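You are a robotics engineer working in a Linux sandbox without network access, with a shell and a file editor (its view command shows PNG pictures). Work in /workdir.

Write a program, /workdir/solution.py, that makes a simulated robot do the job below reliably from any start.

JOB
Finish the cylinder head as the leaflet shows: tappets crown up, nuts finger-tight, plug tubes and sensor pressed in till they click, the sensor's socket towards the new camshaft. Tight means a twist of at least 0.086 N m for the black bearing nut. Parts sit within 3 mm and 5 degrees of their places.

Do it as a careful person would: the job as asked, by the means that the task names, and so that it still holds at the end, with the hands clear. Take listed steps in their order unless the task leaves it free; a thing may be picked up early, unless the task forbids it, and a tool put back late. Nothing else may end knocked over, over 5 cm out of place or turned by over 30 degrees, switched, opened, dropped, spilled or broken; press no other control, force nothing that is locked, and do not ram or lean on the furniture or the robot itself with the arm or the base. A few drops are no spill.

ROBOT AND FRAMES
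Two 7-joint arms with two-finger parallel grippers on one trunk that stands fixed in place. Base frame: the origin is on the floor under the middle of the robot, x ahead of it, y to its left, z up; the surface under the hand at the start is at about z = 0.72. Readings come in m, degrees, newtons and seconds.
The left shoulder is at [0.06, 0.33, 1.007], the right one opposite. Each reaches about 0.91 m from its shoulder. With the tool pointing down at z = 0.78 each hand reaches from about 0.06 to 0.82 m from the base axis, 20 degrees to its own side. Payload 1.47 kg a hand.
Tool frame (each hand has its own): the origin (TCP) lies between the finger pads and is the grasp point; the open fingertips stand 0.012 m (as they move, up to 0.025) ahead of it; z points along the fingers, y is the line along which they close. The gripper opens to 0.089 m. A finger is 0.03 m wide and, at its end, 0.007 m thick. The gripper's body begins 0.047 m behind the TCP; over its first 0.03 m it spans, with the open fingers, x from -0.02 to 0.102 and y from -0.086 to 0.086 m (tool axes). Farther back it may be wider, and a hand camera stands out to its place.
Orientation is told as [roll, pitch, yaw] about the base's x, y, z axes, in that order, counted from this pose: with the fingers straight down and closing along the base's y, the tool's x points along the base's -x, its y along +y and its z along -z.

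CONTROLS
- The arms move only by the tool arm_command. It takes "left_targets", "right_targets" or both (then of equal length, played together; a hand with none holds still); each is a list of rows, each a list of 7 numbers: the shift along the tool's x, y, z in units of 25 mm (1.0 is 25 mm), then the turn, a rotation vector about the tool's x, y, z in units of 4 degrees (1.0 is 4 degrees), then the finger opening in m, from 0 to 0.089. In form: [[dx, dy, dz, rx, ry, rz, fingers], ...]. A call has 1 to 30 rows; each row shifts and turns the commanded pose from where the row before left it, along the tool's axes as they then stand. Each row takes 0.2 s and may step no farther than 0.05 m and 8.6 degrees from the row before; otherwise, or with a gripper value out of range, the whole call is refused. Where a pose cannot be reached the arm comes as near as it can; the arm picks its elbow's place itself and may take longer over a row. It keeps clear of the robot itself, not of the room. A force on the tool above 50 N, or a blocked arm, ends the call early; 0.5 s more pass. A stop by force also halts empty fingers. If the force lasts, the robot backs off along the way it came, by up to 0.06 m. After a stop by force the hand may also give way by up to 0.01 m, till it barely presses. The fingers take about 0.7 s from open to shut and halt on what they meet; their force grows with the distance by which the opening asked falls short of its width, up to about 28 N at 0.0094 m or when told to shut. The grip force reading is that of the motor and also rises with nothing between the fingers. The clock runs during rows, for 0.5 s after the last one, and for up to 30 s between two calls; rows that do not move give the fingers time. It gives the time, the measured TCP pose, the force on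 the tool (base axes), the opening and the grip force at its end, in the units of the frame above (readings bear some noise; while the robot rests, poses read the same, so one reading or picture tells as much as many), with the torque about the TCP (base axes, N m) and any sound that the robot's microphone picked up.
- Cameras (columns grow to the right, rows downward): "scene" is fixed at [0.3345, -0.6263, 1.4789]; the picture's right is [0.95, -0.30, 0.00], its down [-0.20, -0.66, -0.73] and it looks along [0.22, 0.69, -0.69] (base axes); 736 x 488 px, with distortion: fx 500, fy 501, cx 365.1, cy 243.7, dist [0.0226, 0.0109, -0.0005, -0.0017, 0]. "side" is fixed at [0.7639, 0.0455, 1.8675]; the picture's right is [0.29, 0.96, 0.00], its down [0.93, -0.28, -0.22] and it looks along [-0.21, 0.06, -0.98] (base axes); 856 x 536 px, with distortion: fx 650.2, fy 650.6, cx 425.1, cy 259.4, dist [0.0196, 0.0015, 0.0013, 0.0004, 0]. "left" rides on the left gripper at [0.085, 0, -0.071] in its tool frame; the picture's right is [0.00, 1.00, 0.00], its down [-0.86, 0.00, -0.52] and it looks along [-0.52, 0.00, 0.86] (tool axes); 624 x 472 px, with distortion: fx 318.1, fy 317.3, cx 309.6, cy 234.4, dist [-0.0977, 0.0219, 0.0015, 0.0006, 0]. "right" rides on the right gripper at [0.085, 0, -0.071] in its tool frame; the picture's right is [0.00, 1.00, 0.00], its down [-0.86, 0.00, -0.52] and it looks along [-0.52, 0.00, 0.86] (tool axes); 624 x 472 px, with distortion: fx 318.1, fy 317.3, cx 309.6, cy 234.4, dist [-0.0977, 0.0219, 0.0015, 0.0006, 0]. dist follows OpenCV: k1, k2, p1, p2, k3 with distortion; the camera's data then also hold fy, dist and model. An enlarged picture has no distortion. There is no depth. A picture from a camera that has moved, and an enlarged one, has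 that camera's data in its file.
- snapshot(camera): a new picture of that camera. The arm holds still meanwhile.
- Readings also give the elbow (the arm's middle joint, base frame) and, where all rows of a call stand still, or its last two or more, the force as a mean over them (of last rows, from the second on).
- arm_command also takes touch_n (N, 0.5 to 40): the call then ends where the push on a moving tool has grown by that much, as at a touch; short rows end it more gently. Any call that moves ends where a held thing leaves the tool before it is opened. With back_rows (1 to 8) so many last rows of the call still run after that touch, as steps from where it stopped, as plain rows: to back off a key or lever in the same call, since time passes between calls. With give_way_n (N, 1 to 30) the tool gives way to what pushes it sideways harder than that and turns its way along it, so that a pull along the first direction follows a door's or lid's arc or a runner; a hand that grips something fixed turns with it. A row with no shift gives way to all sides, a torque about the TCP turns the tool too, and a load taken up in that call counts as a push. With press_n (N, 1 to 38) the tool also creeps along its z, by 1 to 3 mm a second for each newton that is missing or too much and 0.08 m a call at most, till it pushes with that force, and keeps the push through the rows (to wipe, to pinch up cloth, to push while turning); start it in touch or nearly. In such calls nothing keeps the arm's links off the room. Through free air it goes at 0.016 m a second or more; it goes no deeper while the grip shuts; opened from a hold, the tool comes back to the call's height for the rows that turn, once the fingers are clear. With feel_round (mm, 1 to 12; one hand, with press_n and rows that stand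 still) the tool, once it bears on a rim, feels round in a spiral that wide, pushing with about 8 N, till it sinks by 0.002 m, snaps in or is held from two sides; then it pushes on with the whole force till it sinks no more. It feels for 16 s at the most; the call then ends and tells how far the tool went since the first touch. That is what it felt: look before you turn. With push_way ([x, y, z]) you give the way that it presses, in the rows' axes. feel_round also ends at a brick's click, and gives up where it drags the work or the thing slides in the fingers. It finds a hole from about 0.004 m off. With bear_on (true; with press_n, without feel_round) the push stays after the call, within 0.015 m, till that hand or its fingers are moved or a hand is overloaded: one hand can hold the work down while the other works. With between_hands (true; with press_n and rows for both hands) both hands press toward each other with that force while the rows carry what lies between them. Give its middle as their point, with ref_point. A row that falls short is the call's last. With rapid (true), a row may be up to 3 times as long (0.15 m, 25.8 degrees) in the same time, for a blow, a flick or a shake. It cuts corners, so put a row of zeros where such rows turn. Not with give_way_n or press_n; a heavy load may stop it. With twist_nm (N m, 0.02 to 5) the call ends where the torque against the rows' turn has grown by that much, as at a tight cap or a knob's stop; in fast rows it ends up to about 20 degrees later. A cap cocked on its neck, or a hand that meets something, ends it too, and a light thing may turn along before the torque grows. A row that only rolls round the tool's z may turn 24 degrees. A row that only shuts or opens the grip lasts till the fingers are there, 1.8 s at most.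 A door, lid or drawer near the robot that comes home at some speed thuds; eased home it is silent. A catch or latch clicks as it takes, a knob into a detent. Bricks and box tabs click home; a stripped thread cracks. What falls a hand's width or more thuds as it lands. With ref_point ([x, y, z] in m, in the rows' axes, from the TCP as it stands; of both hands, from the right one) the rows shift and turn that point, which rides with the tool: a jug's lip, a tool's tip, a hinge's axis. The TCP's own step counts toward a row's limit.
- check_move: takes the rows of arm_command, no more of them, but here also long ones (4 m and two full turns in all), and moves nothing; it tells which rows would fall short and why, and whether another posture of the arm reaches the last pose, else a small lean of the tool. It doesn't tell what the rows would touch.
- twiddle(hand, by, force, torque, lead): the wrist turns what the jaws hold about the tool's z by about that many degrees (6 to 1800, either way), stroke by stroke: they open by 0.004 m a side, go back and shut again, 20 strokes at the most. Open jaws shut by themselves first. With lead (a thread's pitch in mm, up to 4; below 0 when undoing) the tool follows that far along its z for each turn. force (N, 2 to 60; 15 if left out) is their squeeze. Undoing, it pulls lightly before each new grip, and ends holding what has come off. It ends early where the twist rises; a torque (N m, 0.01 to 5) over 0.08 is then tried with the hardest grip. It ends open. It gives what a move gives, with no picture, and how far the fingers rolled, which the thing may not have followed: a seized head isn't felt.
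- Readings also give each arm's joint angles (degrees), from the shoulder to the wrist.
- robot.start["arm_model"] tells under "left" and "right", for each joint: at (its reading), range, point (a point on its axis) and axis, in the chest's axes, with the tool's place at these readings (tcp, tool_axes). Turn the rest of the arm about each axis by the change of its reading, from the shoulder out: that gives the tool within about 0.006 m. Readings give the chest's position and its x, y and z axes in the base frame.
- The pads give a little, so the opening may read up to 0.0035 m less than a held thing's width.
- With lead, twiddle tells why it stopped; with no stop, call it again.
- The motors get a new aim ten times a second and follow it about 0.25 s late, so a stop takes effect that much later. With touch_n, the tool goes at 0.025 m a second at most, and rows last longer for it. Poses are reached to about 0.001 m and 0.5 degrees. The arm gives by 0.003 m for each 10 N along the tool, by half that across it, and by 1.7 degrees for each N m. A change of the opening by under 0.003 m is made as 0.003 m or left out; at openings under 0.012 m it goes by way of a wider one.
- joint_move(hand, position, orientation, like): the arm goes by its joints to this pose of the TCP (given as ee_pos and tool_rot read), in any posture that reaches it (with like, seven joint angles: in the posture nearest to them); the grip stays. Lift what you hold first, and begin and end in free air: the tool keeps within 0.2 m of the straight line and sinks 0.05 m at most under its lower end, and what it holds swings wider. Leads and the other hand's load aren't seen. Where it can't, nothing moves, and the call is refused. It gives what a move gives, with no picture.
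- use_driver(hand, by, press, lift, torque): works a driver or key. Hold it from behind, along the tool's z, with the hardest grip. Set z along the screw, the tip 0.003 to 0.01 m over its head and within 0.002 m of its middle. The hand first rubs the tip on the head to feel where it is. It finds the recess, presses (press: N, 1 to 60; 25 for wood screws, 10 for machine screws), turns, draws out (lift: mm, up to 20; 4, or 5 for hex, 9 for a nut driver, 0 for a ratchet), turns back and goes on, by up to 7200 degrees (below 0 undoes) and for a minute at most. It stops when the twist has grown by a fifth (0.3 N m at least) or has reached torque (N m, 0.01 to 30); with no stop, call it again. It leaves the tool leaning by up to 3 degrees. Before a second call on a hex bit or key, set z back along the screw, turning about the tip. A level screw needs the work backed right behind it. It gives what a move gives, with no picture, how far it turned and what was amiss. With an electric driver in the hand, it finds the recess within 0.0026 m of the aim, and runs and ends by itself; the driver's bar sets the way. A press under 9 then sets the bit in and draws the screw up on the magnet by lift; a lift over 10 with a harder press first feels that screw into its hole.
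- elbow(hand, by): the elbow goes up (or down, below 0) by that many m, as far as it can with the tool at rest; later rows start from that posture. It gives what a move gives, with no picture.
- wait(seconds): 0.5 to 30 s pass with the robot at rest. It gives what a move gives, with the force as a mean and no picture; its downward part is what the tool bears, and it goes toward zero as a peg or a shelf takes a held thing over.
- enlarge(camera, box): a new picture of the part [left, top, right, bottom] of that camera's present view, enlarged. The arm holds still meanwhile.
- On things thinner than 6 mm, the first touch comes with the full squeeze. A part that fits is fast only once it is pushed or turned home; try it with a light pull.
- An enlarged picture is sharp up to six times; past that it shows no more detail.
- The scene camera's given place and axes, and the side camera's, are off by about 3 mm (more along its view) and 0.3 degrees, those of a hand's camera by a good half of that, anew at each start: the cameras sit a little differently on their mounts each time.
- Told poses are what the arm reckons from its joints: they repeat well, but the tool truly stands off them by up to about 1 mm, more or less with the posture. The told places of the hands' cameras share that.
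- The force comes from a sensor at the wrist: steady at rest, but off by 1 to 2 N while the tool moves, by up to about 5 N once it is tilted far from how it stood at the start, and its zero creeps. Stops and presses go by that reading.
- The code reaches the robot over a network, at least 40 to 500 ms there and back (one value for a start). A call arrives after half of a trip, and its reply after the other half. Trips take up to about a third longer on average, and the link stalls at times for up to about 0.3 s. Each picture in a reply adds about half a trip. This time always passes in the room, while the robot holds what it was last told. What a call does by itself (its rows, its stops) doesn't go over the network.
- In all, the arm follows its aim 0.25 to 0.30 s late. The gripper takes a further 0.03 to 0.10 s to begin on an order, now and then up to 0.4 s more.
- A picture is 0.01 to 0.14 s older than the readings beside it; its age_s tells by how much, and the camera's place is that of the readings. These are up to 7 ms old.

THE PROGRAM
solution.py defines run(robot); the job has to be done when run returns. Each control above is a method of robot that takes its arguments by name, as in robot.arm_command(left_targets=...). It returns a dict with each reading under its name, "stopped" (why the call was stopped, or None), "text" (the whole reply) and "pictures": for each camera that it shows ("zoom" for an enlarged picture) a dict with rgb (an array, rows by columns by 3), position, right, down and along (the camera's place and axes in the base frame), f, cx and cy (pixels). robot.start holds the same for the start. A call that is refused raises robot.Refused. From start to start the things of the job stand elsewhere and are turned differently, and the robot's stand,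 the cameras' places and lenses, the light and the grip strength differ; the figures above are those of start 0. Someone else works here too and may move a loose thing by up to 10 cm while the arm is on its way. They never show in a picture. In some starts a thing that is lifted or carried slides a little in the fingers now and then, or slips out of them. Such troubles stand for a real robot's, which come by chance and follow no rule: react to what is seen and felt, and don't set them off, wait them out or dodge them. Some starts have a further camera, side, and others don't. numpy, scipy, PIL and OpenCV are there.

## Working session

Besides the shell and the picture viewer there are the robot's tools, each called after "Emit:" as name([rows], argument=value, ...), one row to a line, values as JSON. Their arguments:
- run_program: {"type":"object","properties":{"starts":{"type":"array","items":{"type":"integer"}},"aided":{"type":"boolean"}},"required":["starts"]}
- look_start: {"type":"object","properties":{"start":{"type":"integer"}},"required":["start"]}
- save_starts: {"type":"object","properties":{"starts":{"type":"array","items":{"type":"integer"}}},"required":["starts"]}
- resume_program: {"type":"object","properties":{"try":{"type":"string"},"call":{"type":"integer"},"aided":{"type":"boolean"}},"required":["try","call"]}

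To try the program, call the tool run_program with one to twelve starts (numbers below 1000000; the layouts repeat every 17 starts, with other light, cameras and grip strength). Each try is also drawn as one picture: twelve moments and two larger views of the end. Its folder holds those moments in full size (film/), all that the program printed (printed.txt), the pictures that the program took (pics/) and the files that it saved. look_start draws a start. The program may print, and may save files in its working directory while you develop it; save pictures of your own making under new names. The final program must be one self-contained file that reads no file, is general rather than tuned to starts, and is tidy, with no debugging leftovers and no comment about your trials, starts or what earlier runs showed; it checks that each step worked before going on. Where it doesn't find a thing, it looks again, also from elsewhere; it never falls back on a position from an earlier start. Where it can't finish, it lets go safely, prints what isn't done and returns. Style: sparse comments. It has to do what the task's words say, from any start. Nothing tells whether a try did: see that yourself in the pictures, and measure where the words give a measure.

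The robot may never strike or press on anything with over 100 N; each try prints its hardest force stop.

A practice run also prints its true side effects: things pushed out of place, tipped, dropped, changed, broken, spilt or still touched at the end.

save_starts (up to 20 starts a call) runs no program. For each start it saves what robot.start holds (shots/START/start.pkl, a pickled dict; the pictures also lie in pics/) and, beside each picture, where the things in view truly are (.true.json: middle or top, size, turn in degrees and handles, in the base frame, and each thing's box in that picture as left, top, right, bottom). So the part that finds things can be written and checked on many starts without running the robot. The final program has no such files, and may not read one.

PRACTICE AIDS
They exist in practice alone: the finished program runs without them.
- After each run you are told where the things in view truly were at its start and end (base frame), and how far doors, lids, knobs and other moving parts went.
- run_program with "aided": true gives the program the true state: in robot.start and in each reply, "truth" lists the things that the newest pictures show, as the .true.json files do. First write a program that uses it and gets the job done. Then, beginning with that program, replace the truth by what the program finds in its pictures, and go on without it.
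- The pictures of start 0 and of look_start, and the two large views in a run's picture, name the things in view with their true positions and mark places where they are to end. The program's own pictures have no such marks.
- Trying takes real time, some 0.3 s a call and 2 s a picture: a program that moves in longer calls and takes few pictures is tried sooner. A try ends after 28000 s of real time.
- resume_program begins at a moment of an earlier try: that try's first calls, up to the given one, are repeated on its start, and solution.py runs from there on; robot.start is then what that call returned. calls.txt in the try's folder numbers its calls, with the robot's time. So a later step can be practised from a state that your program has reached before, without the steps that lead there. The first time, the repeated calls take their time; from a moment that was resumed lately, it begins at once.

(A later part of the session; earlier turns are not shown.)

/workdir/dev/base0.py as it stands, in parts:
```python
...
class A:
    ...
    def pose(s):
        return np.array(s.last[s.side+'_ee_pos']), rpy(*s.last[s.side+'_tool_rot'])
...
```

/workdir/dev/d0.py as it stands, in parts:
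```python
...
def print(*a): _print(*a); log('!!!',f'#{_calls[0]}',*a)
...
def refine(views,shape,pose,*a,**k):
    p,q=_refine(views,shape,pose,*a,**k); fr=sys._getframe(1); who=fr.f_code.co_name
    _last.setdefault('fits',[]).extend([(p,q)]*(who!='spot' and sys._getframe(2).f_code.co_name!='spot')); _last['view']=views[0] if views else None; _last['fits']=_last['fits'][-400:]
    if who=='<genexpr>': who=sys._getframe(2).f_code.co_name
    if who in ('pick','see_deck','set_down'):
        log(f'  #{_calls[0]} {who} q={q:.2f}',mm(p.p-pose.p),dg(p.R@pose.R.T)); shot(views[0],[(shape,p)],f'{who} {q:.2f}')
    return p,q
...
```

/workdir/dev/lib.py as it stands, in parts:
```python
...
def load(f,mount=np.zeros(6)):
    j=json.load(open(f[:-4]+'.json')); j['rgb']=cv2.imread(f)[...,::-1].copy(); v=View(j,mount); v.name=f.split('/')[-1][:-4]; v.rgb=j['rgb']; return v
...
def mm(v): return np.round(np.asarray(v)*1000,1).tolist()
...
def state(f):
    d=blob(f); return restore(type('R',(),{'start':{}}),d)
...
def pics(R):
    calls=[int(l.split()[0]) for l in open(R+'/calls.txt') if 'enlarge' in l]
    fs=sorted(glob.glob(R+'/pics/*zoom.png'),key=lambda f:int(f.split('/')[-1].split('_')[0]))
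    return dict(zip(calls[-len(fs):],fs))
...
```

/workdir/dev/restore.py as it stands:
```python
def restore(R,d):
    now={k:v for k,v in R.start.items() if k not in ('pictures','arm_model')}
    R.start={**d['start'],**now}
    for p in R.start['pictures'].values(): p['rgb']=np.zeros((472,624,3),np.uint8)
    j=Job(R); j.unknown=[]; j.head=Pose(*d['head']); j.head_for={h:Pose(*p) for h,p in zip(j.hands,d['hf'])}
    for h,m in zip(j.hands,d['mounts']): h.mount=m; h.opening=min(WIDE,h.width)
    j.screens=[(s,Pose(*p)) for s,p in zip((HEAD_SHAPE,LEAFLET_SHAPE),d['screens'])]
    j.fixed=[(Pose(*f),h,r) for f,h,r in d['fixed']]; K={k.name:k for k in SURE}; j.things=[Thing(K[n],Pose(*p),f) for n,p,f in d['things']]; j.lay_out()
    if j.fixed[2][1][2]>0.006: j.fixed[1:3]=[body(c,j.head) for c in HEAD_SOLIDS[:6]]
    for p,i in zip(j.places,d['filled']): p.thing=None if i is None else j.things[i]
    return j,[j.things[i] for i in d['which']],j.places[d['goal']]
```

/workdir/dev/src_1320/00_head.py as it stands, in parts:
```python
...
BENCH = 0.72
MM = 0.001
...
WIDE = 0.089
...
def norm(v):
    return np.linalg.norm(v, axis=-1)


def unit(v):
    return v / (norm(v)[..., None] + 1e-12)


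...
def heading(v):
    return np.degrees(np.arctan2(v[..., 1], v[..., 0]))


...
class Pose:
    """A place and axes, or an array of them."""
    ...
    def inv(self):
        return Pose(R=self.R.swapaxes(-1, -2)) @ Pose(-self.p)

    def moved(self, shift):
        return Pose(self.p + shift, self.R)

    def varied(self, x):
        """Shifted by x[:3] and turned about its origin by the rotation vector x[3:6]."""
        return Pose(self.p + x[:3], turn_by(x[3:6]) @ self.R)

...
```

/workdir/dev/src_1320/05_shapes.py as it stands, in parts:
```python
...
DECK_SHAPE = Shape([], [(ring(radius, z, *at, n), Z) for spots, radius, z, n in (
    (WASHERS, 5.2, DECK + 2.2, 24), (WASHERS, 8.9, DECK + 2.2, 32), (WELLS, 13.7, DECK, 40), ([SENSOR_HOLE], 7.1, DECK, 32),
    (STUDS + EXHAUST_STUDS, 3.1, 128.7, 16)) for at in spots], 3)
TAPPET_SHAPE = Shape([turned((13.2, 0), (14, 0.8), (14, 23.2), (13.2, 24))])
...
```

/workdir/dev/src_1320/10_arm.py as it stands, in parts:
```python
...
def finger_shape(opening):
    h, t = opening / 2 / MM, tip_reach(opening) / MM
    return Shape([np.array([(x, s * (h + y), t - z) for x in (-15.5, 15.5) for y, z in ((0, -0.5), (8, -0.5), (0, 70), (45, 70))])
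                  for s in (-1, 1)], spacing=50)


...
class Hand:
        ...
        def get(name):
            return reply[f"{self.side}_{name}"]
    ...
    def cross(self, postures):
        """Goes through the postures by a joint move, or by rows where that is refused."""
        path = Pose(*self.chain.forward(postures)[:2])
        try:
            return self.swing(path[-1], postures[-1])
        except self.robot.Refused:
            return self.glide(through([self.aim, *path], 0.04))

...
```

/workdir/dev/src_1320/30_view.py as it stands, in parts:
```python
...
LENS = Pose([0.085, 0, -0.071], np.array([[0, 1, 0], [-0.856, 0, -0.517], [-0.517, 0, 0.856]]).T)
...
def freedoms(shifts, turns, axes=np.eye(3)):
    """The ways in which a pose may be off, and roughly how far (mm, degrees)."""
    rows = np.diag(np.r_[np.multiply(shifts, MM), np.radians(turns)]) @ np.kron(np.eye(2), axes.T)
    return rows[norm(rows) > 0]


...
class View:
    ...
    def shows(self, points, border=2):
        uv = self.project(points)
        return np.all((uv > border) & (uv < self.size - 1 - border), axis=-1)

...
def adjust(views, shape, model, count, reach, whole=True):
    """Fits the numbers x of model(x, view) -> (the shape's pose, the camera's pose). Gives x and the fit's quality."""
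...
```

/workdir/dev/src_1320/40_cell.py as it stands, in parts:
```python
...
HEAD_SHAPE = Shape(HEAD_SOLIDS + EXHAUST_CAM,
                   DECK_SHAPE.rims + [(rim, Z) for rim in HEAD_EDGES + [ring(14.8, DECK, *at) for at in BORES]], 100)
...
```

```bash
cd /workdir/dev && cat > a.py <<'EOF'
from lib import *
R='../runs/038_start81'; ps=pics(R)
j,th,goal=state(sorted(glob.glob(R+'/state*'))[0])
def cal(ks,x0=np.zeros(6),n=1):
    vs=[load(ps[k]) for k in ks]
    for v in vs: v.screens=[(finger_shape(WIDE),v.told@LENS.inv),(HEAD_SHAPE,j.head)]
    mount, place = freedoms((1.5,) * 3, (0.2,) * 3), freedoms((3, 3, 0.3), (0, 0, 0.5))
    def model(x, view): return j.head.varied(x[6:] @ place), view.told @ Pose().varied(x0+x[:6] @ mount)
    x,q=adjust(vs,DECK_SHAPE,model,10,0.003); m=x0+x[:6]@mount; H=j.head.varied(x[6:]@place)
    print(ks,'q',round(q,2),mm(m[:3]),np.degrees(m[3:]).round(2),mm(H.p))
    for v in vs:
        v.pose=v.told@Pose().varied(m); p,q=refine([v],DECK_SHAPE,H,freedoms((2,2,2),(0,0,.3)),0.003)
        print('   ',round(q,2),mm(p.p-H.p),end='')
    print(); return m
cal([7,9,11,13,16,18]); m=cal([23,25,28,30,33])
# the same things in the left's survey pictures
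truth=[(.546,.366),(.477,.311),(.631,.446),(.56,.439),(.44,.228),(.397,.451)]
for k in (36,38):
    v=load(ps[k],m); out=[]
    for t in truth:
        p0=Pose([*t,BENCH])
        if v.shows(p0.p,20):
            p,q=max((refine([v],TAPPET_SHAPE,p0.moved([a,b,0])) for a in(-.004,0,.004) for b in (-.004,0,.004)),key=lambda f:f[1]); out.append((mm(p.p-p0.p)[:2],round(q,2)))
    print(k,out)
EOF
python3 a.py
```

```text
[7, 9, 11, 13, 16, 18] q 0.9 [0.2, -0.2, -1.8] [-0.13 -0.12 -0.01] [515.5, -2.6, 720.1]
    0.92 [0.0, 0.1, -0.0]    0.96 [0.0, -0.1, -0.1]    0.91 [-0.1, 0.1, 0.0]    0.91 [0.0, 0.0, 0.3]    0.92 [0.2, -0.1, -0.0]    0.93 [-0.2, 0.0, -0.2]
[23, 25, 28, 30, 33] q 0.8 [2.5, 1.0, 0.9] [ 0.43 -0.31 -0.05] [514.4, -2.1, 720.0]
    0.86 [0.2, 0.2, -0.6]    0.94 [-0.3, -0.2, -0.5]    0.83 [0.1, 0.1, 0.4]    0.9 [0.1, 0.1, 0.1]    0.78 [-0.1, -0.1, 0.2]
36 [([2.7, -4.0], 0.73), ([2.0, -3.9], 0.77), ([3.0, -3.0], 0.74), ([2.6, -3.0], 0.76), ([2.2, -5.5], 0.75), ([1.7, -4.0], 0.76)]
38 [([1.4, -1.6], 0.74), ([1.5, -0.7], 0.78), ([1.6, -0.8], 0.74)]
```

```bash
cd /workdir/dev && cat > a.py <<'EOF'
from lib import *
R='../runs/038_start81'; ps=pics(R)
j,th,goal=state(sorted(glob.glob(R+'/state*'))[0]); m=j.left.mount
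obs=[]
for ks,t in (([k for k in ps if 107<k<118],(.477,.311)),([k for k in ps if 272<k<283],(.397,.451)),([k for k in ps if 283<k<295],(.477,.311)),([k for k in ps if 331<k<341],(.56,.439))):
  for k in ks:
    v=load(ps[k],m); p0=Pose([*t,BENCH]); tool=v.told@LENS.inv
    p,q=max((refine([v],TAPPET_SHAPE,p0.moved([a,b,0])) for a in(-.003,0,.003) for b in (-.003,0,.003)),key=lambda f:f[1])
    print(k,'yaw',round(float(heading(tool.R[:,1])-90)%360),'eye',mm(v.told.p-p0.p),'err',mm(p.p-p0.p)[:2],round(q,2),json.load(open(ps[k][:-4]+'.json')).get('age_s'))
EOF
python3 a.py
```

```text
108 yaw 85 eye [-4.9, -83.7, 183.1] err [-1.3, 1.5] 0.8 0.037
110 yaw 120 eye [2.1, -2.5, 278.2] err [-0.3, -0.3] 0.81 0.028
112 yaw 120 eye [0.2, 1.1, 238.5] err [-0.5, 0.5] 0.83 0.051
114 yaw 69 eye [-1.1, -144.6, 185.4] err [-1.4, 0.7] 0.76 0.038
117 yaw 188 eye [0.2, 145.9, 185.4] err [1.3, -1.1] 0.7 0.026
273 yaw 104 eye [22.9, -89.2, 182.9] err [-1.0, 0.8] 0.77 0.039
275 yaw 140 eye [1.3, -3.2, 277.9] err [0.7, -0.7] 0.86 0.026
277 yaw 140 eye [0.1, 0.1, 238.8] err [0.1, -0.4] 0.85 0.028
279 yaw 69 eye [0.9, -144.6, 185.8] err [-1.0, 0.4] 0.74 0.032
282 yaw 252 eye [-73.1, 125.7, 185.3] err [2.7, -1.4] 0.7 0.024
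284 yaw 180 eye [-79.1, 136.7, 368.7] err [1.8, -2.8] 0.68 0.032
286 yaw 160 eye [0.8, -1.8, 237.8] err [-0.9, -0.2] 0.84 0.024
288 yaw 151 eye [146.4, -1.5, 185.2] err [-1.1, -0.4] 0.79 0.035
290 yaw 313 eye [-143.8, -1.7, 185.1] err [1.3, 1.8] 0.75 0.035
294 yaw 200 eye [81.4, 30.5, 183.6] err [-0.7, -0.4] 0.67 0.041
332 yaw 100 eye [16.3, -82.1, 182.3] err [-0.6, 1.7] 0.82 0.037
334 yaw 120 eye [2.7, -2.7, 277.9] err [0.7, 0.4] 0.91 0.047
336 yaw 120 eye [0.2, 2.0, 238.2] err [0.1, 1.0] 0.87 0.047
338 yaw 69 eye [1.0, -143.4, 185.5] err [-0.9, 1.0] 0.7 0.03
340 yaw 230 eye [-73.8, 126.7, 185.9] err [2.2, 0.4] 0.73 0.029
```

```bash
cd /workdir/dev && cat > a.py <<'EOF'
from lib import *
from scipy.optimize import least_squares
R='../runs/038_start81'; ps=pics(R)
j,th,goal=state(sorted(glob.glob(R+'/state*'))[0]); m=j.left.mount
obs=[]
T=[(.546,.366),(.477,.311),(.631,.446),(.56,.439),(.44,.228),(.397,.451)]
for ks,ts in (([108,110,112,114,117,284,286,288,290,294],[1]),([273,275,277,279,282],[5]),([332,334,336,338,340],[3]),([36,38],range(6))):
  for k in ks:
   v=load(ps[k],m)
   for t in ts:
    p0=Pose([*T[t],BENCH])
    if not v.shows(p0.p,20): continue
    p,q=max((refine([v],TAPPET_SHAPE,p0.moved([a,b,0])) for a in(-.003,0,.003) for b in (-.003,0,.003)),key=lambda f:f[1])
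    obs.append((k,v.told,unit(v.pose.inv@(p@(0.02*Z))),p0.p+0.02*Z))
n=len(obs)
for k in (23,25,28,30,33):
    v=load(ps[k],m); v.screens=[(finger_shape(WIDE),v.told@LENS.inv),(HEAD_SHAPE,j.head)]
    p,q=refine([v],DECK_SHAPE,j.head_for[j.left],freedoms((2,2,2),(0,0,.3)),0.003)
    for a in ((-.03,-.08,.07),(.03,.13,.07)): obs.append((k,v.told,unit(v.pose.inv@(p@a)),j.head_for[j.left]@a))
def res(x):
    r=[]
    for i,(k,told,ray,P) in enumerate(obs):
        c=told@Pose().varied(np.r_[x[:3]*MM,np.radians(x[3:6])]); d=c.inv@(P+(x[6:9] if i<n else x[9:12])*MM); r.append(np.cross(ray,d)[:2]/MM)
    return np.r_[np.ravel(r),x[:3]/1.6*.4,x[3:6]/.17*.4,x[6:]*.3]
s=least_squares(res,np.zeros(12)); print(s.x); r=res(s.x)[:2*len(obs)].reshape(-1,2)
print([(o[0],round(float(norm(a)),1)) for o,a in zip(obs,r)])
EOF
python3 a.py
```

```text
[ 0.9  -2.13  4.01 -0.15 -0.03  0.    0.32 -0.26  0.57 -0.12  0.07 -3.52]
[(108, 1.0), (110, 0.6), (112, 1.0), (114, 1.3), (117, 1.0), (284, 0.9), (286, 1.0), (288, 0.2), (290, 1.7), (294, 1.1), (273, 0.4), (275, 0.4), (277, 0.3), (279, 0.9), (282, 1.3), (332, 0.5), (334, 1.2), (336, 1.5), (338, 0.7), (340, 2.0), (36, 1.1), (36, 0.6), (36, 0.7), (36, 0.8), (36, 1.1), (36, 2.0), (38, 1.7), (38, 1.8), (38, 1.4), (23, 0.3), (23, 0.6), (25, 1.3), (25, 1.5), (28, 0.7), (28, 0.8), (30, 0.5), (30, 0.3), (33, 0.7), (33, 0.8)]
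```

```bash
cd /workdir; ls dev; wc -l src/*.py
```

```text
a.py
base0.py
build.sh
cal006.npy
cal008.npy
cal1.py
cal2.py
ch.py
d0.py
d1.py
e1.py
e2.py
e_.py
ed.py
g1.py
g2.py
g3.py
g4.py
g5.py
kin0.py
lg.sh
lib.py
m.py
o1.py
p1.py
pl.py
res.py
restore.py
sc.py
slides.py
src_1320
sum.py
t.py
t1.py
t2.py
t3.py
t4.py
t5.py
unused.py
v1.py
v2.py
v3.py
v4.py
v5.py
v6.py
v7.py
x1.py
x2.py
x3.py
x4.py
    95 src/00_head.py
   125 src/05_shapes.py
   231 src/10_arm.py
   120 src/20_room.py
   155 src/25_kinds.py
   130 src/30_view.py
   112 src/35_search.py
   325 src/40_cell.py
   249 src/50_planning.py
   367 src/60_job.py
  1909 total
```

```bash
cd /workdir; grep -n "def \|^class " src/30_view.py src/35_search.py src/40_cell.py
```

```text
src/30_view.py:9:def freedoms(shifts, turns, axes=np.eye(3)):
src/30_view.py:18:def sample(image, uv):
src/30_view.py:23:class View:
src/30_view.py:24:    def __init__(self, picture, mount=np.zeros(6), screens=()):
src/30_view.py:35:    def project(self, points, pose=None):
src/30_view.py:41:    def shows(self, points, border=2):
src/30_view.py:45:    def colours(self, points):
src/30_view.py:49:class Edges:
src/30_view.py:52:    def __init__(self, view, shape, pose, reach):
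src/30_view.py:75:    def shift(self, pose, camera):
src/30_view.py:78:    def pull(self, shift, blur):
src/30_view.py:86:def adjust(views, shape, model, count, reach, whole=True):
src/30_view.py:109:def refine(views, shape, pose, free=SLIDE, reach=0.003, whole=True):
src/30_view.py:115:def enlarged(hand, points, screens=()):
src/30_view.py:129:def around(point, radius):
src/35_search.py:5:class Plan:
src/35_search.py:8:    def __init__(self, views, low, high, height, cell=MM, floor=BENCH):
src/35_search.py:27:    def where(self, test):
src/35_search.py:30:    def edges(self):
src/35_search.py:44:    def gather(self, maps, offsets):
src/35_search.py:54:    def peaks(self, scores, least, apart):
src/35_search.py:64:def search(views, shape, lie, yaws, low, high, level, cell=MM, colour=None, most=25):
src/35_search.py:73:    def flat(points):
src/35_search.py:76:    def score(pose):
src/35_search.py:86:def right_way_round(views, pose):
src/35_search.py:96:def spot(views, kind, lie, low, high, most=25):
src/40_cell.py:25:class Thing:
src/40_cell.py:26:    def __init__(self, kind, pose, fitted=False):
src/40_cell.py:30:    def middle(self):
src/40_cell.py:33:    def overlaps(self, bodies, share=0.3):
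src/40_cell.py:37:    def bodies(self):
src/40_cell.py:41:class Cell:
src/40_cell.py:44:    def __init__(self, robot):
src/40_cell.py:54:    def obstacles(self, without=(), floor=True):
src/40_cell.py:58:    def parking(self, hand):
src/40_cell.py:62:    def other(self, hand):
src/40_cell.py:65:    def parked_arm(self, hand):
src/40_cell.py:69:    def travel(self, hand, goal):
src/40_cell.py:85:    def go(self, hand, pose):
src/40_cell.py:93:    def vantage(self, hand, target, offset, yaws=ALL_YAWS):
src/40_cell.py:105:    def nearest_hands(self, target):
src/40_cell.py:108:    def look(self, target, offset, points, hands=None, yaws=ALL_YAWS):
src/40_cell.py:120:    def find_head(self):
src/40_cell.py:146:    def calibrate(self, hand):
src/40_cell.py:157:        def model(x, view):
src/40_cell.py:164:    def find_furniture(self, views, low, high):
src/40_cell.py:197:    def loose(self, kind):
src/40_cell.py:200:    def missing(self, kind):
src/40_cell.py:203:    def confirm(self, views):
src/40_cell.py:212:    def is_free(self, thing):
src/40_cell.py:219:    def close_views(self, thing, hands=None):
src/40_cell.py:235:    def examine(self, thing):
src/40_cell.py:246:        def fitted(poses, free):
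src/40_cell.py:259:    def recognise(self, views, low, high, closely=True, floors=(0, DECK)):
src/40_cell.py:287:    def survey(self, offset=0.0):
src/40_cell.py:299:    def take_stock(self):
src/40_cell.py:304:    def rescan(self, point, radius, floors=(0, DECK)):
src/40_cell.py:312:    def find_again(self, thing):
src/40_cell.py:324:    def screens_for(self, *without):
```

```bash
cd /workdir; cat src/30_view.py; sed -n 1,200p src/40_cell.py
```

```text
# ---------------------------------------------------------------- cameras

LENS = Pose([0.085, 0, -0.071], np.array([[0, 1, 0], [-0.856, 0, -0.517], [-0.517, 0, 0.856]]).T)
SIGHT = rot(Y, -17) @ Z


def freedoms(shifts, turns, axes=np.eye(3)):
    """The ways in which a pose may be off, and roughly how far (mm, degrees)."""
    rows = np.diag(np.r_[np.multiply(shifts, MM), np.radians(turns)]) @ np.kron(np.eye(2), axes.T)
    return rows[norm(rows) > 0]


SLIDE, TUMBLE = freedoms((5, 5, 0), (0, 0, 12)), freedoms((5, 5, 5), (12, 12, 12))


def sample(image, uv):
    uv = uv.astype(np.float32)
    return cv2.remap(image, uv[..., 0], uv[..., 1], cv2.INTER_LINEAR, borderMode=cv2.BORDER_REPLICATE)


class View:
    def __init__(self, picture, mount=np.zeros(6), screens=()):
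        u, _, vt = np.linalg.svd(np.array([picture["right"], picture["down"], picture["along"]]).T)
        self.told = Pose(picture["position"], u @ vt)
        self.pose = self.told @ Pose().varied(mount)
        self.focal = vec(picture["f"], picture.get("fy", picture["f"]))
        self.centre = vec(picture["cx"], picture["cy"]) - 0.5
        self.bend = picture.get("dist", np.zeros(5))
        self.image = cv2.GaussianBlur(picture["rgb"].astype(np.float32), (0, 0), 0.7)
        self.size = vec(*self.image.shape[1::-1])
        self.screens = list(screens)

    def project(self, points, pose=None):
        q = (pose or self.pose).inv @ points
        xy = q[..., :2] / np.maximum(q[..., 2:], 1e-3)
        r2 = np.minimum((xy ** 2).sum(-1, keepdims=True), 4)
        return xy * (1 + self.bend[0] * r2 + self.bend[1] * r2 ** 2) * self.focal + self.centre

    def shows(self, points, border=2):
        uv = self.project(points)
        return np.all((uv > border) & (uv < self.size - 1 - border), axis=-1)

    def colours(self, points):
        return sample(self.image, self.project(points)[None])[0]


class Edges:
    """The picture's edges near an outline: for each point, their offsets along its normal and their strengths."""

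    def __init__(self, view, shape, pose, reach):
        points, tangents = shape.outline(pose, view.pose.p, view.screens)
        shown = view.shows(pose @ points, 4)
        self.view, self.points = view, points[shown]
        self.share = shown.sum() / max(1, len(shape.outline(pose, view.pose.p)[0]))
        self.uv = view.project(pose @ self.points)
        self.scale = view.focal[0] / norm(pose.p - view.pose.p)
        along = unit(view.project(pose @ (self.points + 1e-4 * tangents[shown])) - self.uv)
        self.normals = along[:, ::-1] * [1, -1]
        steps = np.arange(-np.ceil(reach * self.scale) - 4, np.ceil(reach * self.scale) + 5)
        self.offsets, self.strengths = np.zeros((2, len(self.uv), len(steps) - 4))
        if len(self.uv):
            line = self.uv[:, None] + steps[:, None] * self.normals[:, None]
            wide = np.clip(0.0004 * self.scale, 1, 3)
            tones = np.array([sample(view.image, line + k * wide * along[:, None]) for k in (-1, -0.5, 0, 0.5, 1)])
            mean = tones.mean(0)
            across = norm(mean[:, 2:] - mean[:, :-2])
            aslant = norm(tones[4] - tones[0])[:, 1:-1] / wide
            contrast = (np.maximum(across - aslant - 1.5, 0) / (norm(mean[:, 1:-1]) + 25))[:, 1:-1]
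            before, peak, after = across[:, :-2], across[:, 1:-1], across[:, 2:]
            self.offsets = steps[2:-2] + 0.5 * (after - before) / np.maximum(2 * peak - before - after, 1e-3)
            self.strengths = ((peak > before) & (peak >= after)) * contrast ** 2 / (contrast ** 2 + 0.05 ** 2)

    def shift(self, pose, camera):
        return ((self.view.project(pose @ self.points, camera) - self.uv) * self.normals).sum(1)

    def pull(self, shift, blur):
        """Each point's way to the edges within the blur (in pixels), and how much it counts."""
        ways = self.offsets - shift[:, None]
        weights = self.strengths * np.exp(-0.5 * (ways / blur) ** 2)
        total = weights.sum(1)
        return (weights * ways).sum(1) / (total + 1e-9), total / (total + 0.3), weights.max(1)


def adjust(views, shape, model, count, reach, whole=True):
    """Fits the numbers x of model(x, view) -> (the shape's pose, the camera's pose). Gives x and the fit's quality."""
    x = np.zeros(count)
    for wide in (reach, reach / 3, reach / 6):
        found = []
        for view in views:
            pose, view.pose = model(x, view)
            found.append(Edges(view, shape, pose, 2 * wide))
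        found, base = [edges for edges in found if len(edges.uv) > 5], x
        if not found:
            return x, 0.0
        slopes = [np.array([e.shift(*model(x + 1e-3 * step, e.view)) / 1e-3 for step in np.eye(count)]).T for e in found]
        for blur in np.geomspace(wide, wide / 3, 8):
            normal, right = np.eye(count), -x
            for edges, J in zip(found, slopes):
                ways, weights, _ = edges.pull(J @ (x - base), max(blur * edges.scale, 0.8))
                normal, right = normal + J.T * weights @ J / 4, right + J.T @ (weights * ways) / 4
            x = x + np.linalg.solve(normal, right)
    matched = [e.pull(J @ (x - base), max(0.00025 * e.scale, 1.0))[2] for e, J in zip(found, slopes)]
    shown = 2 * sum(e.share for e in found) if whole else sum(map(len, matched)) / 40
    return x, float(np.concatenate(matched).mean() * min(1, shown))


def refine(views, shape, pose, free=SLIDE, reach=0.003, whole=True):
    """The pose near the given one at which the outline lies on the pictures' edges, and the share that does."""
    x, quality = adjust(views, shape, lambda x, view: (pose.varied(x @ free), view.pose), len(free), reach, whole)
    return pose.varied(x @ free), quality


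def enlarged(hand, points, screens=()):
    """An enlarged picture from the hand's camera that takes in the points."""
    lens = hand.lens
    uv = lens.project(points, hand.pose @ LENS)
    low, high = np.clip([uv.min(0), uv.max(0)], 0, lens.size)
    half = np.clip(((high - low) / lens.size).max(), 1 / 6, 1) * lens.size / 2
    middle = np.clip((low + high) / 2, half, lens.size - half)
    reply = hand.robot.enlarge(camera=hand.side, box=np.r_[middle - half, middle + half].astype(int).tolist())
    view = View(reply["pictures"]["zoom"], hand.mount)
    hand.drift = hand.pose.p - (view.told @ LENS.inv).p
    view.screens = [(finger_shape(hand.width), hand.pose.moved(-hand.drift)), *screens]
    return view


def around(point, radius):
    return point + radius * np.vstack([np.eye(3), -np.eye(3)])


# ---------------------------------------------------------------- the workplace

HEAD_SOLIDS = ([brick((-110.5, 89.5), (-150, 150), (0, DECK - 0.5)), brick((-105, 89.5), (-171, 171), (0, 5))]
               + [post(6.5, 5, 10.5, x, y, 12) for x in (-95, 79) for y in (-161, 161)]
               + [brick(INLET + vec(*xs), (y - 8, y + 8), (DECK, top))
                  for y in SADDLES for xs, top in (((-30, -12), 95), ((-12, 12), 83), ((12, 30), 95))]
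               + [brick((24, 84), (y - 8, y + 8), (DECK, 116)) for y in SADDLES]
               + [post(4, 95, 128.6, *at, 12) for at in STUDS] + [post(8, 116, 127, *at, 12) for at in EXHAUST_STUDS])
EXHAUST_CAM = [lying(post(*size, 54, 95, 16))
               for size in ((12, -140, 160), (27, 157, 166), *[(20, y - 6, y + 6) for _, y in BORES])]
HEAD_EDGES = [np.array([(a, -y, z), (b, -y, z), (b, y, z), (a, y, z), (a, -y, z)])
              for a, b, y, z in ((-110, 89.5, 150, DECK), (-106, 89.5, 150, DECK), (-105, 89.5, 171, 5))]
HEAD_SHAPE = Shape(HEAD_SOLIDS + EXHAUST_CAM,
                   DECK_SHAPE.rims + [(rim, Z) for rim in HEAD_EDGES + [ring(14.8, DECK, *at) for at in BORES]], 100)
LEAFLET_SLOPE = 59.7
LEAFLET_SHAPE = Shape([brick((-2, 305), (-213, 213), (-12, 2))], spacing=500)
NEAR_EDGE, FAR_EDGE, SIDE_EDGE = -0.265, 0.435, 0.65
ALL_YAWS = np.arange(0, 360, 20)
COUNT = {CAMSHAFT: 1, SENSOR: 1, BLOCK: 1, TUBE: 3, TAPPET: 6, CAP: 3, NUT: 6}
SURE = {CAMSHAFT: 0.28, SENSOR: 0.33, BLOCK: 0.42, TUBE: 0.33, TAPPET: 0.45, CAP: 0.42, NUT: 0.4}


class Thing:
    def __init__(self, kind, pose, fitted=False):
        self.kind, self.pose, self.fitted = kind, pose, fitted

    @property
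    def middle(self):
        return self.pose @ self.kind.middle

    def overlaps(self, bodies, share=0.3):
        balls = self.kind.balls[[0, -1]] if self.kind is CAP else self.kind.balls  # a cap's arch may straddle a shaft
        return clearance(placed(balls * [1, 1, 1, share], self.pose)[None], bodies)[0] < 0

    def bodies(self):
        return [(roller if self.kind is CAMSHAFT else body)(corners / MM, self.pose) for corners in self.kind.shape.solids]


class Cell:
    """What is known about the bench, and the ways of looking at it."""

    def __init__(self, robot):
        self.robot = robot
        self.left, self.right = self.hands = Hand(robot, "left"), Hand(robot, "right")
        self.head = Pose([0.6, 0, BENCH])
        self.head_for = {}
        self.things, self.screens, self.mistaken = [], [], {}
        self.doubt, self.dice = 0, np.random.default_rng(0)
        self.fixed = [body(brick((-200, 170), (-500, 500), (0, 730)))]
        self.unknown = [body(brick((250, 1200), (-900, 900), (600, 900))), body(brick((750, 1200), (-900, 900), (600, 1020)))]

    def obstacles(self, without=(), floor=True):
        bench = [body(brick((-900, 900), (-900, 900), (-100, 0)), self.head)] * floor
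        return self.fixed + self.unknown + bench + [b for t in self.things if t not in without for b in t.bodies()]

    def parking(self, hand):
        middle = self.head_for.get(self.right, Pose([0, -0.1, 0])).p[1]
        return Pose([0.33, max(0.36, middle + 0.45), 1.13] if hand is self.left else [0.27, -0.56, 1.13], tool_axes(180))

    def other(self, hand):
        return self.right if hand is self.left else self.left

    def parked_arm(self, hand):
        pose = self.parking(hand)
        return hand.bodies(pose, hand.chain.solve(pose[None])[0][0])

    def travel(self, hand, goal):
        if norm(hand.aim.p - goal.p) < 0.0005 and angle_between(hand.aim.R, goal.R) < 0.2:
            return True
        other = self.other(hand)
        bodies = self.obstacles([hand.held]) + other.bodies(other.pose, other.q)
        if rows := hand.held and plan_carry(hand, goal, bodies):
            done = hand.glide(rows)
        elif route := plan_route(hand, goal, bodies):
            rise, legs, fall = route
            done = hand.follow(rise) and all(map(hand.cross, legs)) and hand.follow(fall)
        else:
            return False
        if not done or norm(hand.pose.p - goal.p) > 0.01:
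            raise Trouble(f"the {hand.side} arm was stopped on its way")
        return True

    def go(self, hand, pose):
        """Takes the hand to the pose, after the other one has made room."""
        other = self.other(hand)
        if not self.travel(other, self.parking(other)):
            raise Trouble(f"no clear way for the {other.side} arm")
        if not (self.travel(hand, pose) or self.travel(hand, self.parking(hand)) and self.travel(hand, pose)):
            raise Trouble(f"no clear way for the {hand.side} arm")

    def vantage(self, hand, target, offset, yaws=ALL_YAWS):
        """The tool pose for a look at the target from as near the offset as the arm can, and its cost."""
        pulls, turns = [a.ravel() for a in np.meshgrid(np.arange(0, 0.4, 0.02), yaws)]
        eyes = target + offset + pulls[:, None] * unit((hand.chain.shoulder - target) * [1, 1, 0])
        R = aligning(tool_axes(turns) @ SIGHT, unit(target - eyes)) @ tool_axes(turns)
        poses = Pose(eyes - R @ LENS.p, R)
        q, slack = hand.chain.solve(poses)
        room = clearance(hand.balls(poses, q), self.obstacles([hand.held]) + self.parked_arm(self.other(hand)))
        hidden = HEAD_SHAPE.hides(self.head.inv @ eyes, self.head.inv @ (target + 0.001 * Z)) if self.screens else 0
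        costs = 20 * pulls + 0.1 * np.abs(q[:, 6] - hand.q[6]) + 5 * hidden + 100 * ((slack < 4) | (room < 0.03))
        return poses[costs.argmin()], costs.min()

    def nearest_hands(self, target):
        return sorted(self.hands, key=lambda hand: norm(hand.chain.shoulder - target) + 0.1 * norm(hand.pose.p - target))

    def look(self, target, offset, points, hands=None, yaws=ALL_YAWS):
        """A list with one picture of the points, or with none if no camera gets there."""
        for hand, turns in itertools.product(hands or self.nearest_hands(target), (yaws, ALL_YAWS)):
            pose, cost = self.vantage(hand, target, offset, turns)
            if cost < 50:
                try:
                    self.go(hand, pose)
                    return [enlarged(hand, points, self.screens)]
                except Trouble as trouble:
                    print(f"Looking from elsewhere: {trouble}.")
        return []

    def find_head(self):
        for hand in (self.right, self.left):
            hand.swing(self.parking(hand))
        for x, y in ((0.57, 0), (0.6, 0.2), (0.6, -0.2), (0.45, 0)):
            target = vec(x, y, DECK_LEVEL)
            views = self.look(target, 0.46 * Z, around(target, 0.26), self.hands[::1 if y > 0 else -1])
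            poses = search(views, DECK_SHAPE, rest(0), np.arange(-30, 31, 1.5), target - 0.3, target + 0.3,
                           DECK_LEVEL + 0.002, 1.5 * MM, most=5)
            fits = [refine(views, DECK_SHAPE, pose) for pose in poses]
            self.head, quality = max(fits, key=lambda fit: fit[1], default=(self.head, 0))
            if quality > 0.6:
                break
        else:
            raise Trouble("the cylinder head was not found")
        self.unknown = [body(brick((-270, 440), (-650, 650), (0, 66)), self.head),
                        body(brick((160, 440), (-650, 650), (0, 160)), self.head),
                        body(brick((240, 440), (-650, 650), (0, 290)), self.head)]
        for hand in (self.right, self.left):
            self.calibrate(hand)
        self.head = self.head_for[self.right].towards(self.head_for[self.left], 0.5)
        self.head.p[2] = BENCH
        walls = [brick((-900, 900), (SIDE_EDGE / MM, 900), (0, 1500)), brick((FAR_EDGE / MM, 900), (-900, 900), (0, 1500))]
        self.fixed += [body(corners, self.head) for corners in HEAD_SOLIDS + walls]
        self.fixed += [roller(corners, self.head) for corners in EXHAUST_CAM]
        self.screens.append((HEAD_SHAPE, self.head))

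    def calibrate(self, hand):
        """Finds how the camera sits on the hand, from views of the deck from all sides."""
        target, views = self.head @ vec(-0.002, 0.04, DECK * MM), []
        corners = self.head @ (np.array([(x, y, DECK) for x in (-42, 38) for y in (-97, 142)]) * MM)
        for yaw, height in ((270, 0.24), (180, 0.33), (90, 0.24), (180, 0.22), (30, 0.27), (330, 0.27)):
            if self.vantage(hand, target, height * Z, yaw + vec(0, -15, 15))[1] < 50:
                views += self.look(target, height * Z, corners, [hand], yaw + vec(0, -15, 15))
        for view in views:
            view.screens.append((HEAD_SHAPE, self.head))
        mount, place = freedoms((1.5,) * 3, (0.2,) * 3), freedoms((3, 3, 0.3), (0, 0, 0.5))

        def model(x, view):
            return self.head.varied(x[6:] @ place), view.told @ Pose().varied(x[:6] @ mount)
        x, quality = adjust(views, DECK_SHAPE, model, 10, 0.003)
        if quality < 0.5:
            raise Trouble(f"the {hand.side} camera does not show the deck clearly")
        hand.mount, self.head_for[hand] = x[:6] @ mount, self.head.varied(x[6:] @ place)

    def find_furniture(self, views, low, high):
        """The leaflet and the wooden rests."""
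        plan = Plan(views, low, high, BENCH, 2 * MM)
        warmth = [np.where(seen, (image[..., 0] + 5) / (image[..., 2] + 5), np.nan) for image, seen in plan.layers]
        usual = [np.nanmedian(w[(plan.grid[..., 0] < self.head.p[0] + 0.15)]) if np.isfinite(w).any() else 1 for w in warmth]
        paper = np.any([w > 1.2 * min(np.nanmedian(usual), 0.85) for w in warmth], axis=0).astype(np.float32)
        paper *= plan.grid[..., 0] > self.head.p[0] + 0.105
        inside = np.array([(x, y, 0) for x in (3, 9, 20) for y in range(-205, 206, 10)]) * MM
        outside = np.array([(-x, y, 0) for x in (3, 9) for y in range(-205, 206, 20)]
                           + [(5, s * y, 0) for s in (-1, 1) for y in range(216, 250, 3)]) * MM
        yaws = np.arange(-30, 31)
        scores = (plan.gather(itertools.repeat(paper), inside @ rot(Z, yaw).T)
                  - plan.gather(itertools.repeat(paper), outside @ rot(Z, yaw).T) for yaw in yaws)
        for at, k in plan.peaks(scores, 0.45, 0.1)[:1]:
            board = Pose(at, rot(Z, yaws[k]) @ rot(Y, -LEAFLET_SLOPE))
            self.fixed += [body(LEAFLET_SHAPE.solids[0] / MM, board),
                           body(brick((0, 170), (-213, 213), (0, 15)), Pose(at, rot(Z, yaws[k])))]
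            self.screens.append((LEAFLET_SHAPE, board))
            self.unknown = []
        for view in views:
            view.screens += self.screens[1:]
        plan = Plan(views, low, high, BENCH + 0.012, 2 * MM)
        wood = cv2.morphologyEx(plan.where(is_wood), cv2.MORPH_OPEN, np.ones((2, 2)))
        count, labels = cv2.connectedComponents(cv2.dilate(wood, np.ones((19, 19))).astype(np.uint8))
        for label in range(1, count):
            points = plan.grid[(labels == label) & (wood > 0)][:, :2].astype(np.float32)
            (x, y), sides, yaw = cv2.minAreaRect(points)
            if 0.1 < max(sides) < 0.3 and 0.03 < min(sides) < 0.1:
                frame = Pose([x, y, BENCH], rot(Z, yaw + 90 * (sides[0] > sides[1])))
                w, n = min(sides) / 2 / MM + 1, max(sides) / 2 / MM + 1
                self.fixed += [body(brick((-w, w), *sizes), frame) for sizes in
                               (((-n, n), (0, 12)), ((-n, 24 - n), (0, 34)), ((n - 24, n), (0, 34)))]

    def loose(self, kind):
        return [thing for thing in self.things if thing.kind is kind and not thing.fitted]

    def missing(self, kind):
```

```bash
cd /workdir; cat dev/lib.py; cat dev/a.py; cat dev/build.sh; cat dev/ed.py
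```

```text
import os, glob, json, sys, time, pickle, numpy as np, cv2
_src=''.join(open(f).read() for f in sorted(glob.glob('/workdir/src/*.py')))
exec(compile(_src,'solution.py','exec'))
np.set_printoptions(precision=2,suppress=True,linewidth=170)
def load(f,mount=np.zeros(6)):
    j=json.load(open(f[:-4]+'.json')); j['rgb']=cv2.imread(f)[...,::-1].copy(); v=View(j,mount); v.name=f.split('/')[-1][:-4]; v.rgb=j['rgb']; return v
def draw(v,items,gain=1.0,up=1):
    im=np.ascontiguousarray(np.clip(255*(v.rgb[...,::-1]/255.)**(1/gain),0,255).astype(np.uint8))
    if up!=1: im=cv2.resize(im,None,fx=up,fy=up,interpolation=cv2.INTER_CUBIC)
    for it in items:
        sh,pose=it[:2]; P,_=sh.outline(pose,v.pose.p,v.screens)
        for u in (v.project(pose@P)+0.5)*up-0.5:
            if np.all(np.abs(u)<5000): cv2.circle(im,tuple(np.round(u*16).astype(int).tolist()),9,(0,255,0),-1,cv2.LINE_AA,4)
        if len(it)>2: cv2.putText(im,it[2],tuple((np.clip(v.project(pose.p),-999,2000)*up+[12,0]).astype(int).tolist()),0,0.45,(0,255,255),1)
    cv2.putText(im,v.name,(2,12),0,0.45,(255,255,0),1)
    return im
def mont(ims,cols,w,out='/tmp/m.png'):
    ims=[cv2.resize(i,(w,int(w*ims[0].shape[0]/ims[0].shape[1])),interpolation=cv2.INTER_AREA) for i in ims]
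    ims+= [np.zeros_like(ims[0])]*(-len(ims)%cols)
    cv2.imwrite(out,np.vstack([np.hstack(ims[i:i+cols]) for i in range(0,len(ims),cols)]))
def centre(vs,z):
    v=vs[0]; r=v.pose.R@np.r_[((v.size-1)/2-v.centre)/v.focal,1]; return v.pose.p+r*(z-v.pose.p[2])/r[2]

def mm(v): return np.round(np.asarray(v)*1000,1).tolist()
def dg(R): return np.round(np.degrees(rotvec(R)),1).tolist()
log=print
def blob(f):
    import os
    d=pickle.load(open(f,'rb')); d['start']['pictures']={}
    for side in ('left','right'):
        j=json.load(open(os.path.dirname(f)+f'/pics/000_{side}.json')) if 'lens' not in d else d['lens'][side]
        d['start']['pictures'][side]=j
    return d
exec(open('/workdir/dev/restore.py').read())
def state(f):
    d=blob(f); return restore(type('R',(),{'start':{}}),d)
def loadv(j,f,width=WIDE):
    v=load(f); tool=v.told@LENS.inv
    best=min(j.hands,key=lambda h:norm(h.chain.shoulder-v.told.p)); v=load(f,best.mount); v.screens=[(finger_shape(width),tool)]+j.screens; return v
def pics(R):
    calls=[int(l.split()[0]) for l in open(R+'/calls.txt') if 'enlarge' in l]
    fs=sorted(glob.glob(R+'/pics/*zoom.png'),key=lambda f:int(f.split('/')[-1].split('_')[0]))
    return dict(zip(calls[-len(fs):],fs))
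def exam(f):
    d=pickle.load(open(f,'rb')); vs=[]
    for x in d['views']:
        v=View.__new__(View); v.__dict__.update(x); v.image=x['image'].astype(np.float32); v.told=Pose(*x['told']); v.pose=Pose(*x['pose'])
        v.screens=[(_shape(s),Pose(p,R)) for s,p,R in x['screens']]; v.rgb=v.image.astype(np.uint8); v.name=f[-8:-4]; vs.append(v)
    return {k.name:k for k in COUNT}[d['kind']],vs,Pose(*d['start']),Pose(*d['pose'])
def _shape(s):
    return HEAD_SHAPE if len(s)==len(HEAD_SHAPE.solids) else Shape(s,spacing=100)
from lib import *
from scipy.optimize import least_squares
R='../runs/038_start81'; ps=pics(R)
j,th,goal=state(sorted(glob.glob(R+'/state*'))[0]); m=j.left.mount
obs=[]
T=[(.546,.366),(.477,.311),(.631,.446),(.56,.439),(.44,.228),(.397,.451)]
for ks,ts in (([108,110,112,114,117,284,286,288,290,294],[1]),([273,275,277,279,282],[5]),([332,334,336,338,340],[3]),([36,38],range(6))):
  for k in ks:
   v=load(ps[k],m)
   for t in ts:
    p0=Pose([*T[t],BENCH])
    if not v.shows(p0.p,20): continue
    p,q=max((refine([v],TAPPET_SHAPE,p0.moved([a,b,0])) for a in(-.003,0,.003) for b in (-.003,0,.003)),key=lambda f:f[1])
    obs.append((k,v.told,unit(v.pose.inv@(p@(0.02*Z))),p0.p+0.02*Z))
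n=len(obs)
for k in (23,25,28,30,33):
    v=load(ps[k],m); v.screens=[(finger_shape(WIDE),v.told@LENS.inv),(HEAD_SHAPE,j.head)]
    p,q=refine([v],DECK_SHAPE,j.head_for[j.left],freedoms((2,2,2),(0,0,.3)),0.003)
    for a in ((-.03,-.08,.07),(.03,.13,.07)): obs.append((k,v.told,unit(v.pose.inv@(p@a)),j.head_for[j.left]@a))
def res(x):
    r=[]
    for i,(k,told,ray,P) in enumerate(obs):
        c=told@Pose().varied(np.r_[x[:3]*MM,np.radians(x[3:6])]); d=c.inv@(P+(x[6:9] if i<n else x[9:12])*MM); r.append(np.cross(ray,d)[:2]/MM)
    return np.r_[np.ravel(r),x[:3]/1.6*.4,x[3:6]/.17*.4,x[6:]*.3]
s=least_squares(res,np.zeros(12)); print(s.x); r=res(s.x)[:2*len(obs)].reshape(-1,2)
print([(o[0],round(float(norm(a)),1)) for o,a in zip(obs,r)])
#!/bin/bash
cd /workdir; cat src/*.py "$@" > solution.py
def sub(f,a,b,n=1):
    f='/workdir/'+f; s=open(f).read(); assert s.count(a)==n,(f,a[:60],s.count(a)); open(f,'w').write(s.replace(a,b))
def cut(f,a,b,new):
    f='/workdir/'+f; s=open(f).read(); i=s.index(a); k=s.index(b,i) if b else len(s); open(f,'w').write(s[:i]+new+s[k:])
H,S,A,RM,K,V,SE,C,P,J,D=['src/'+n+'.py' for n in '00_head 05_shapes 10_arm 20_room 25_kinds 30_view 35_search 40_cell 50_planning 60_job'.split()]+['dev/d0.py']
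```

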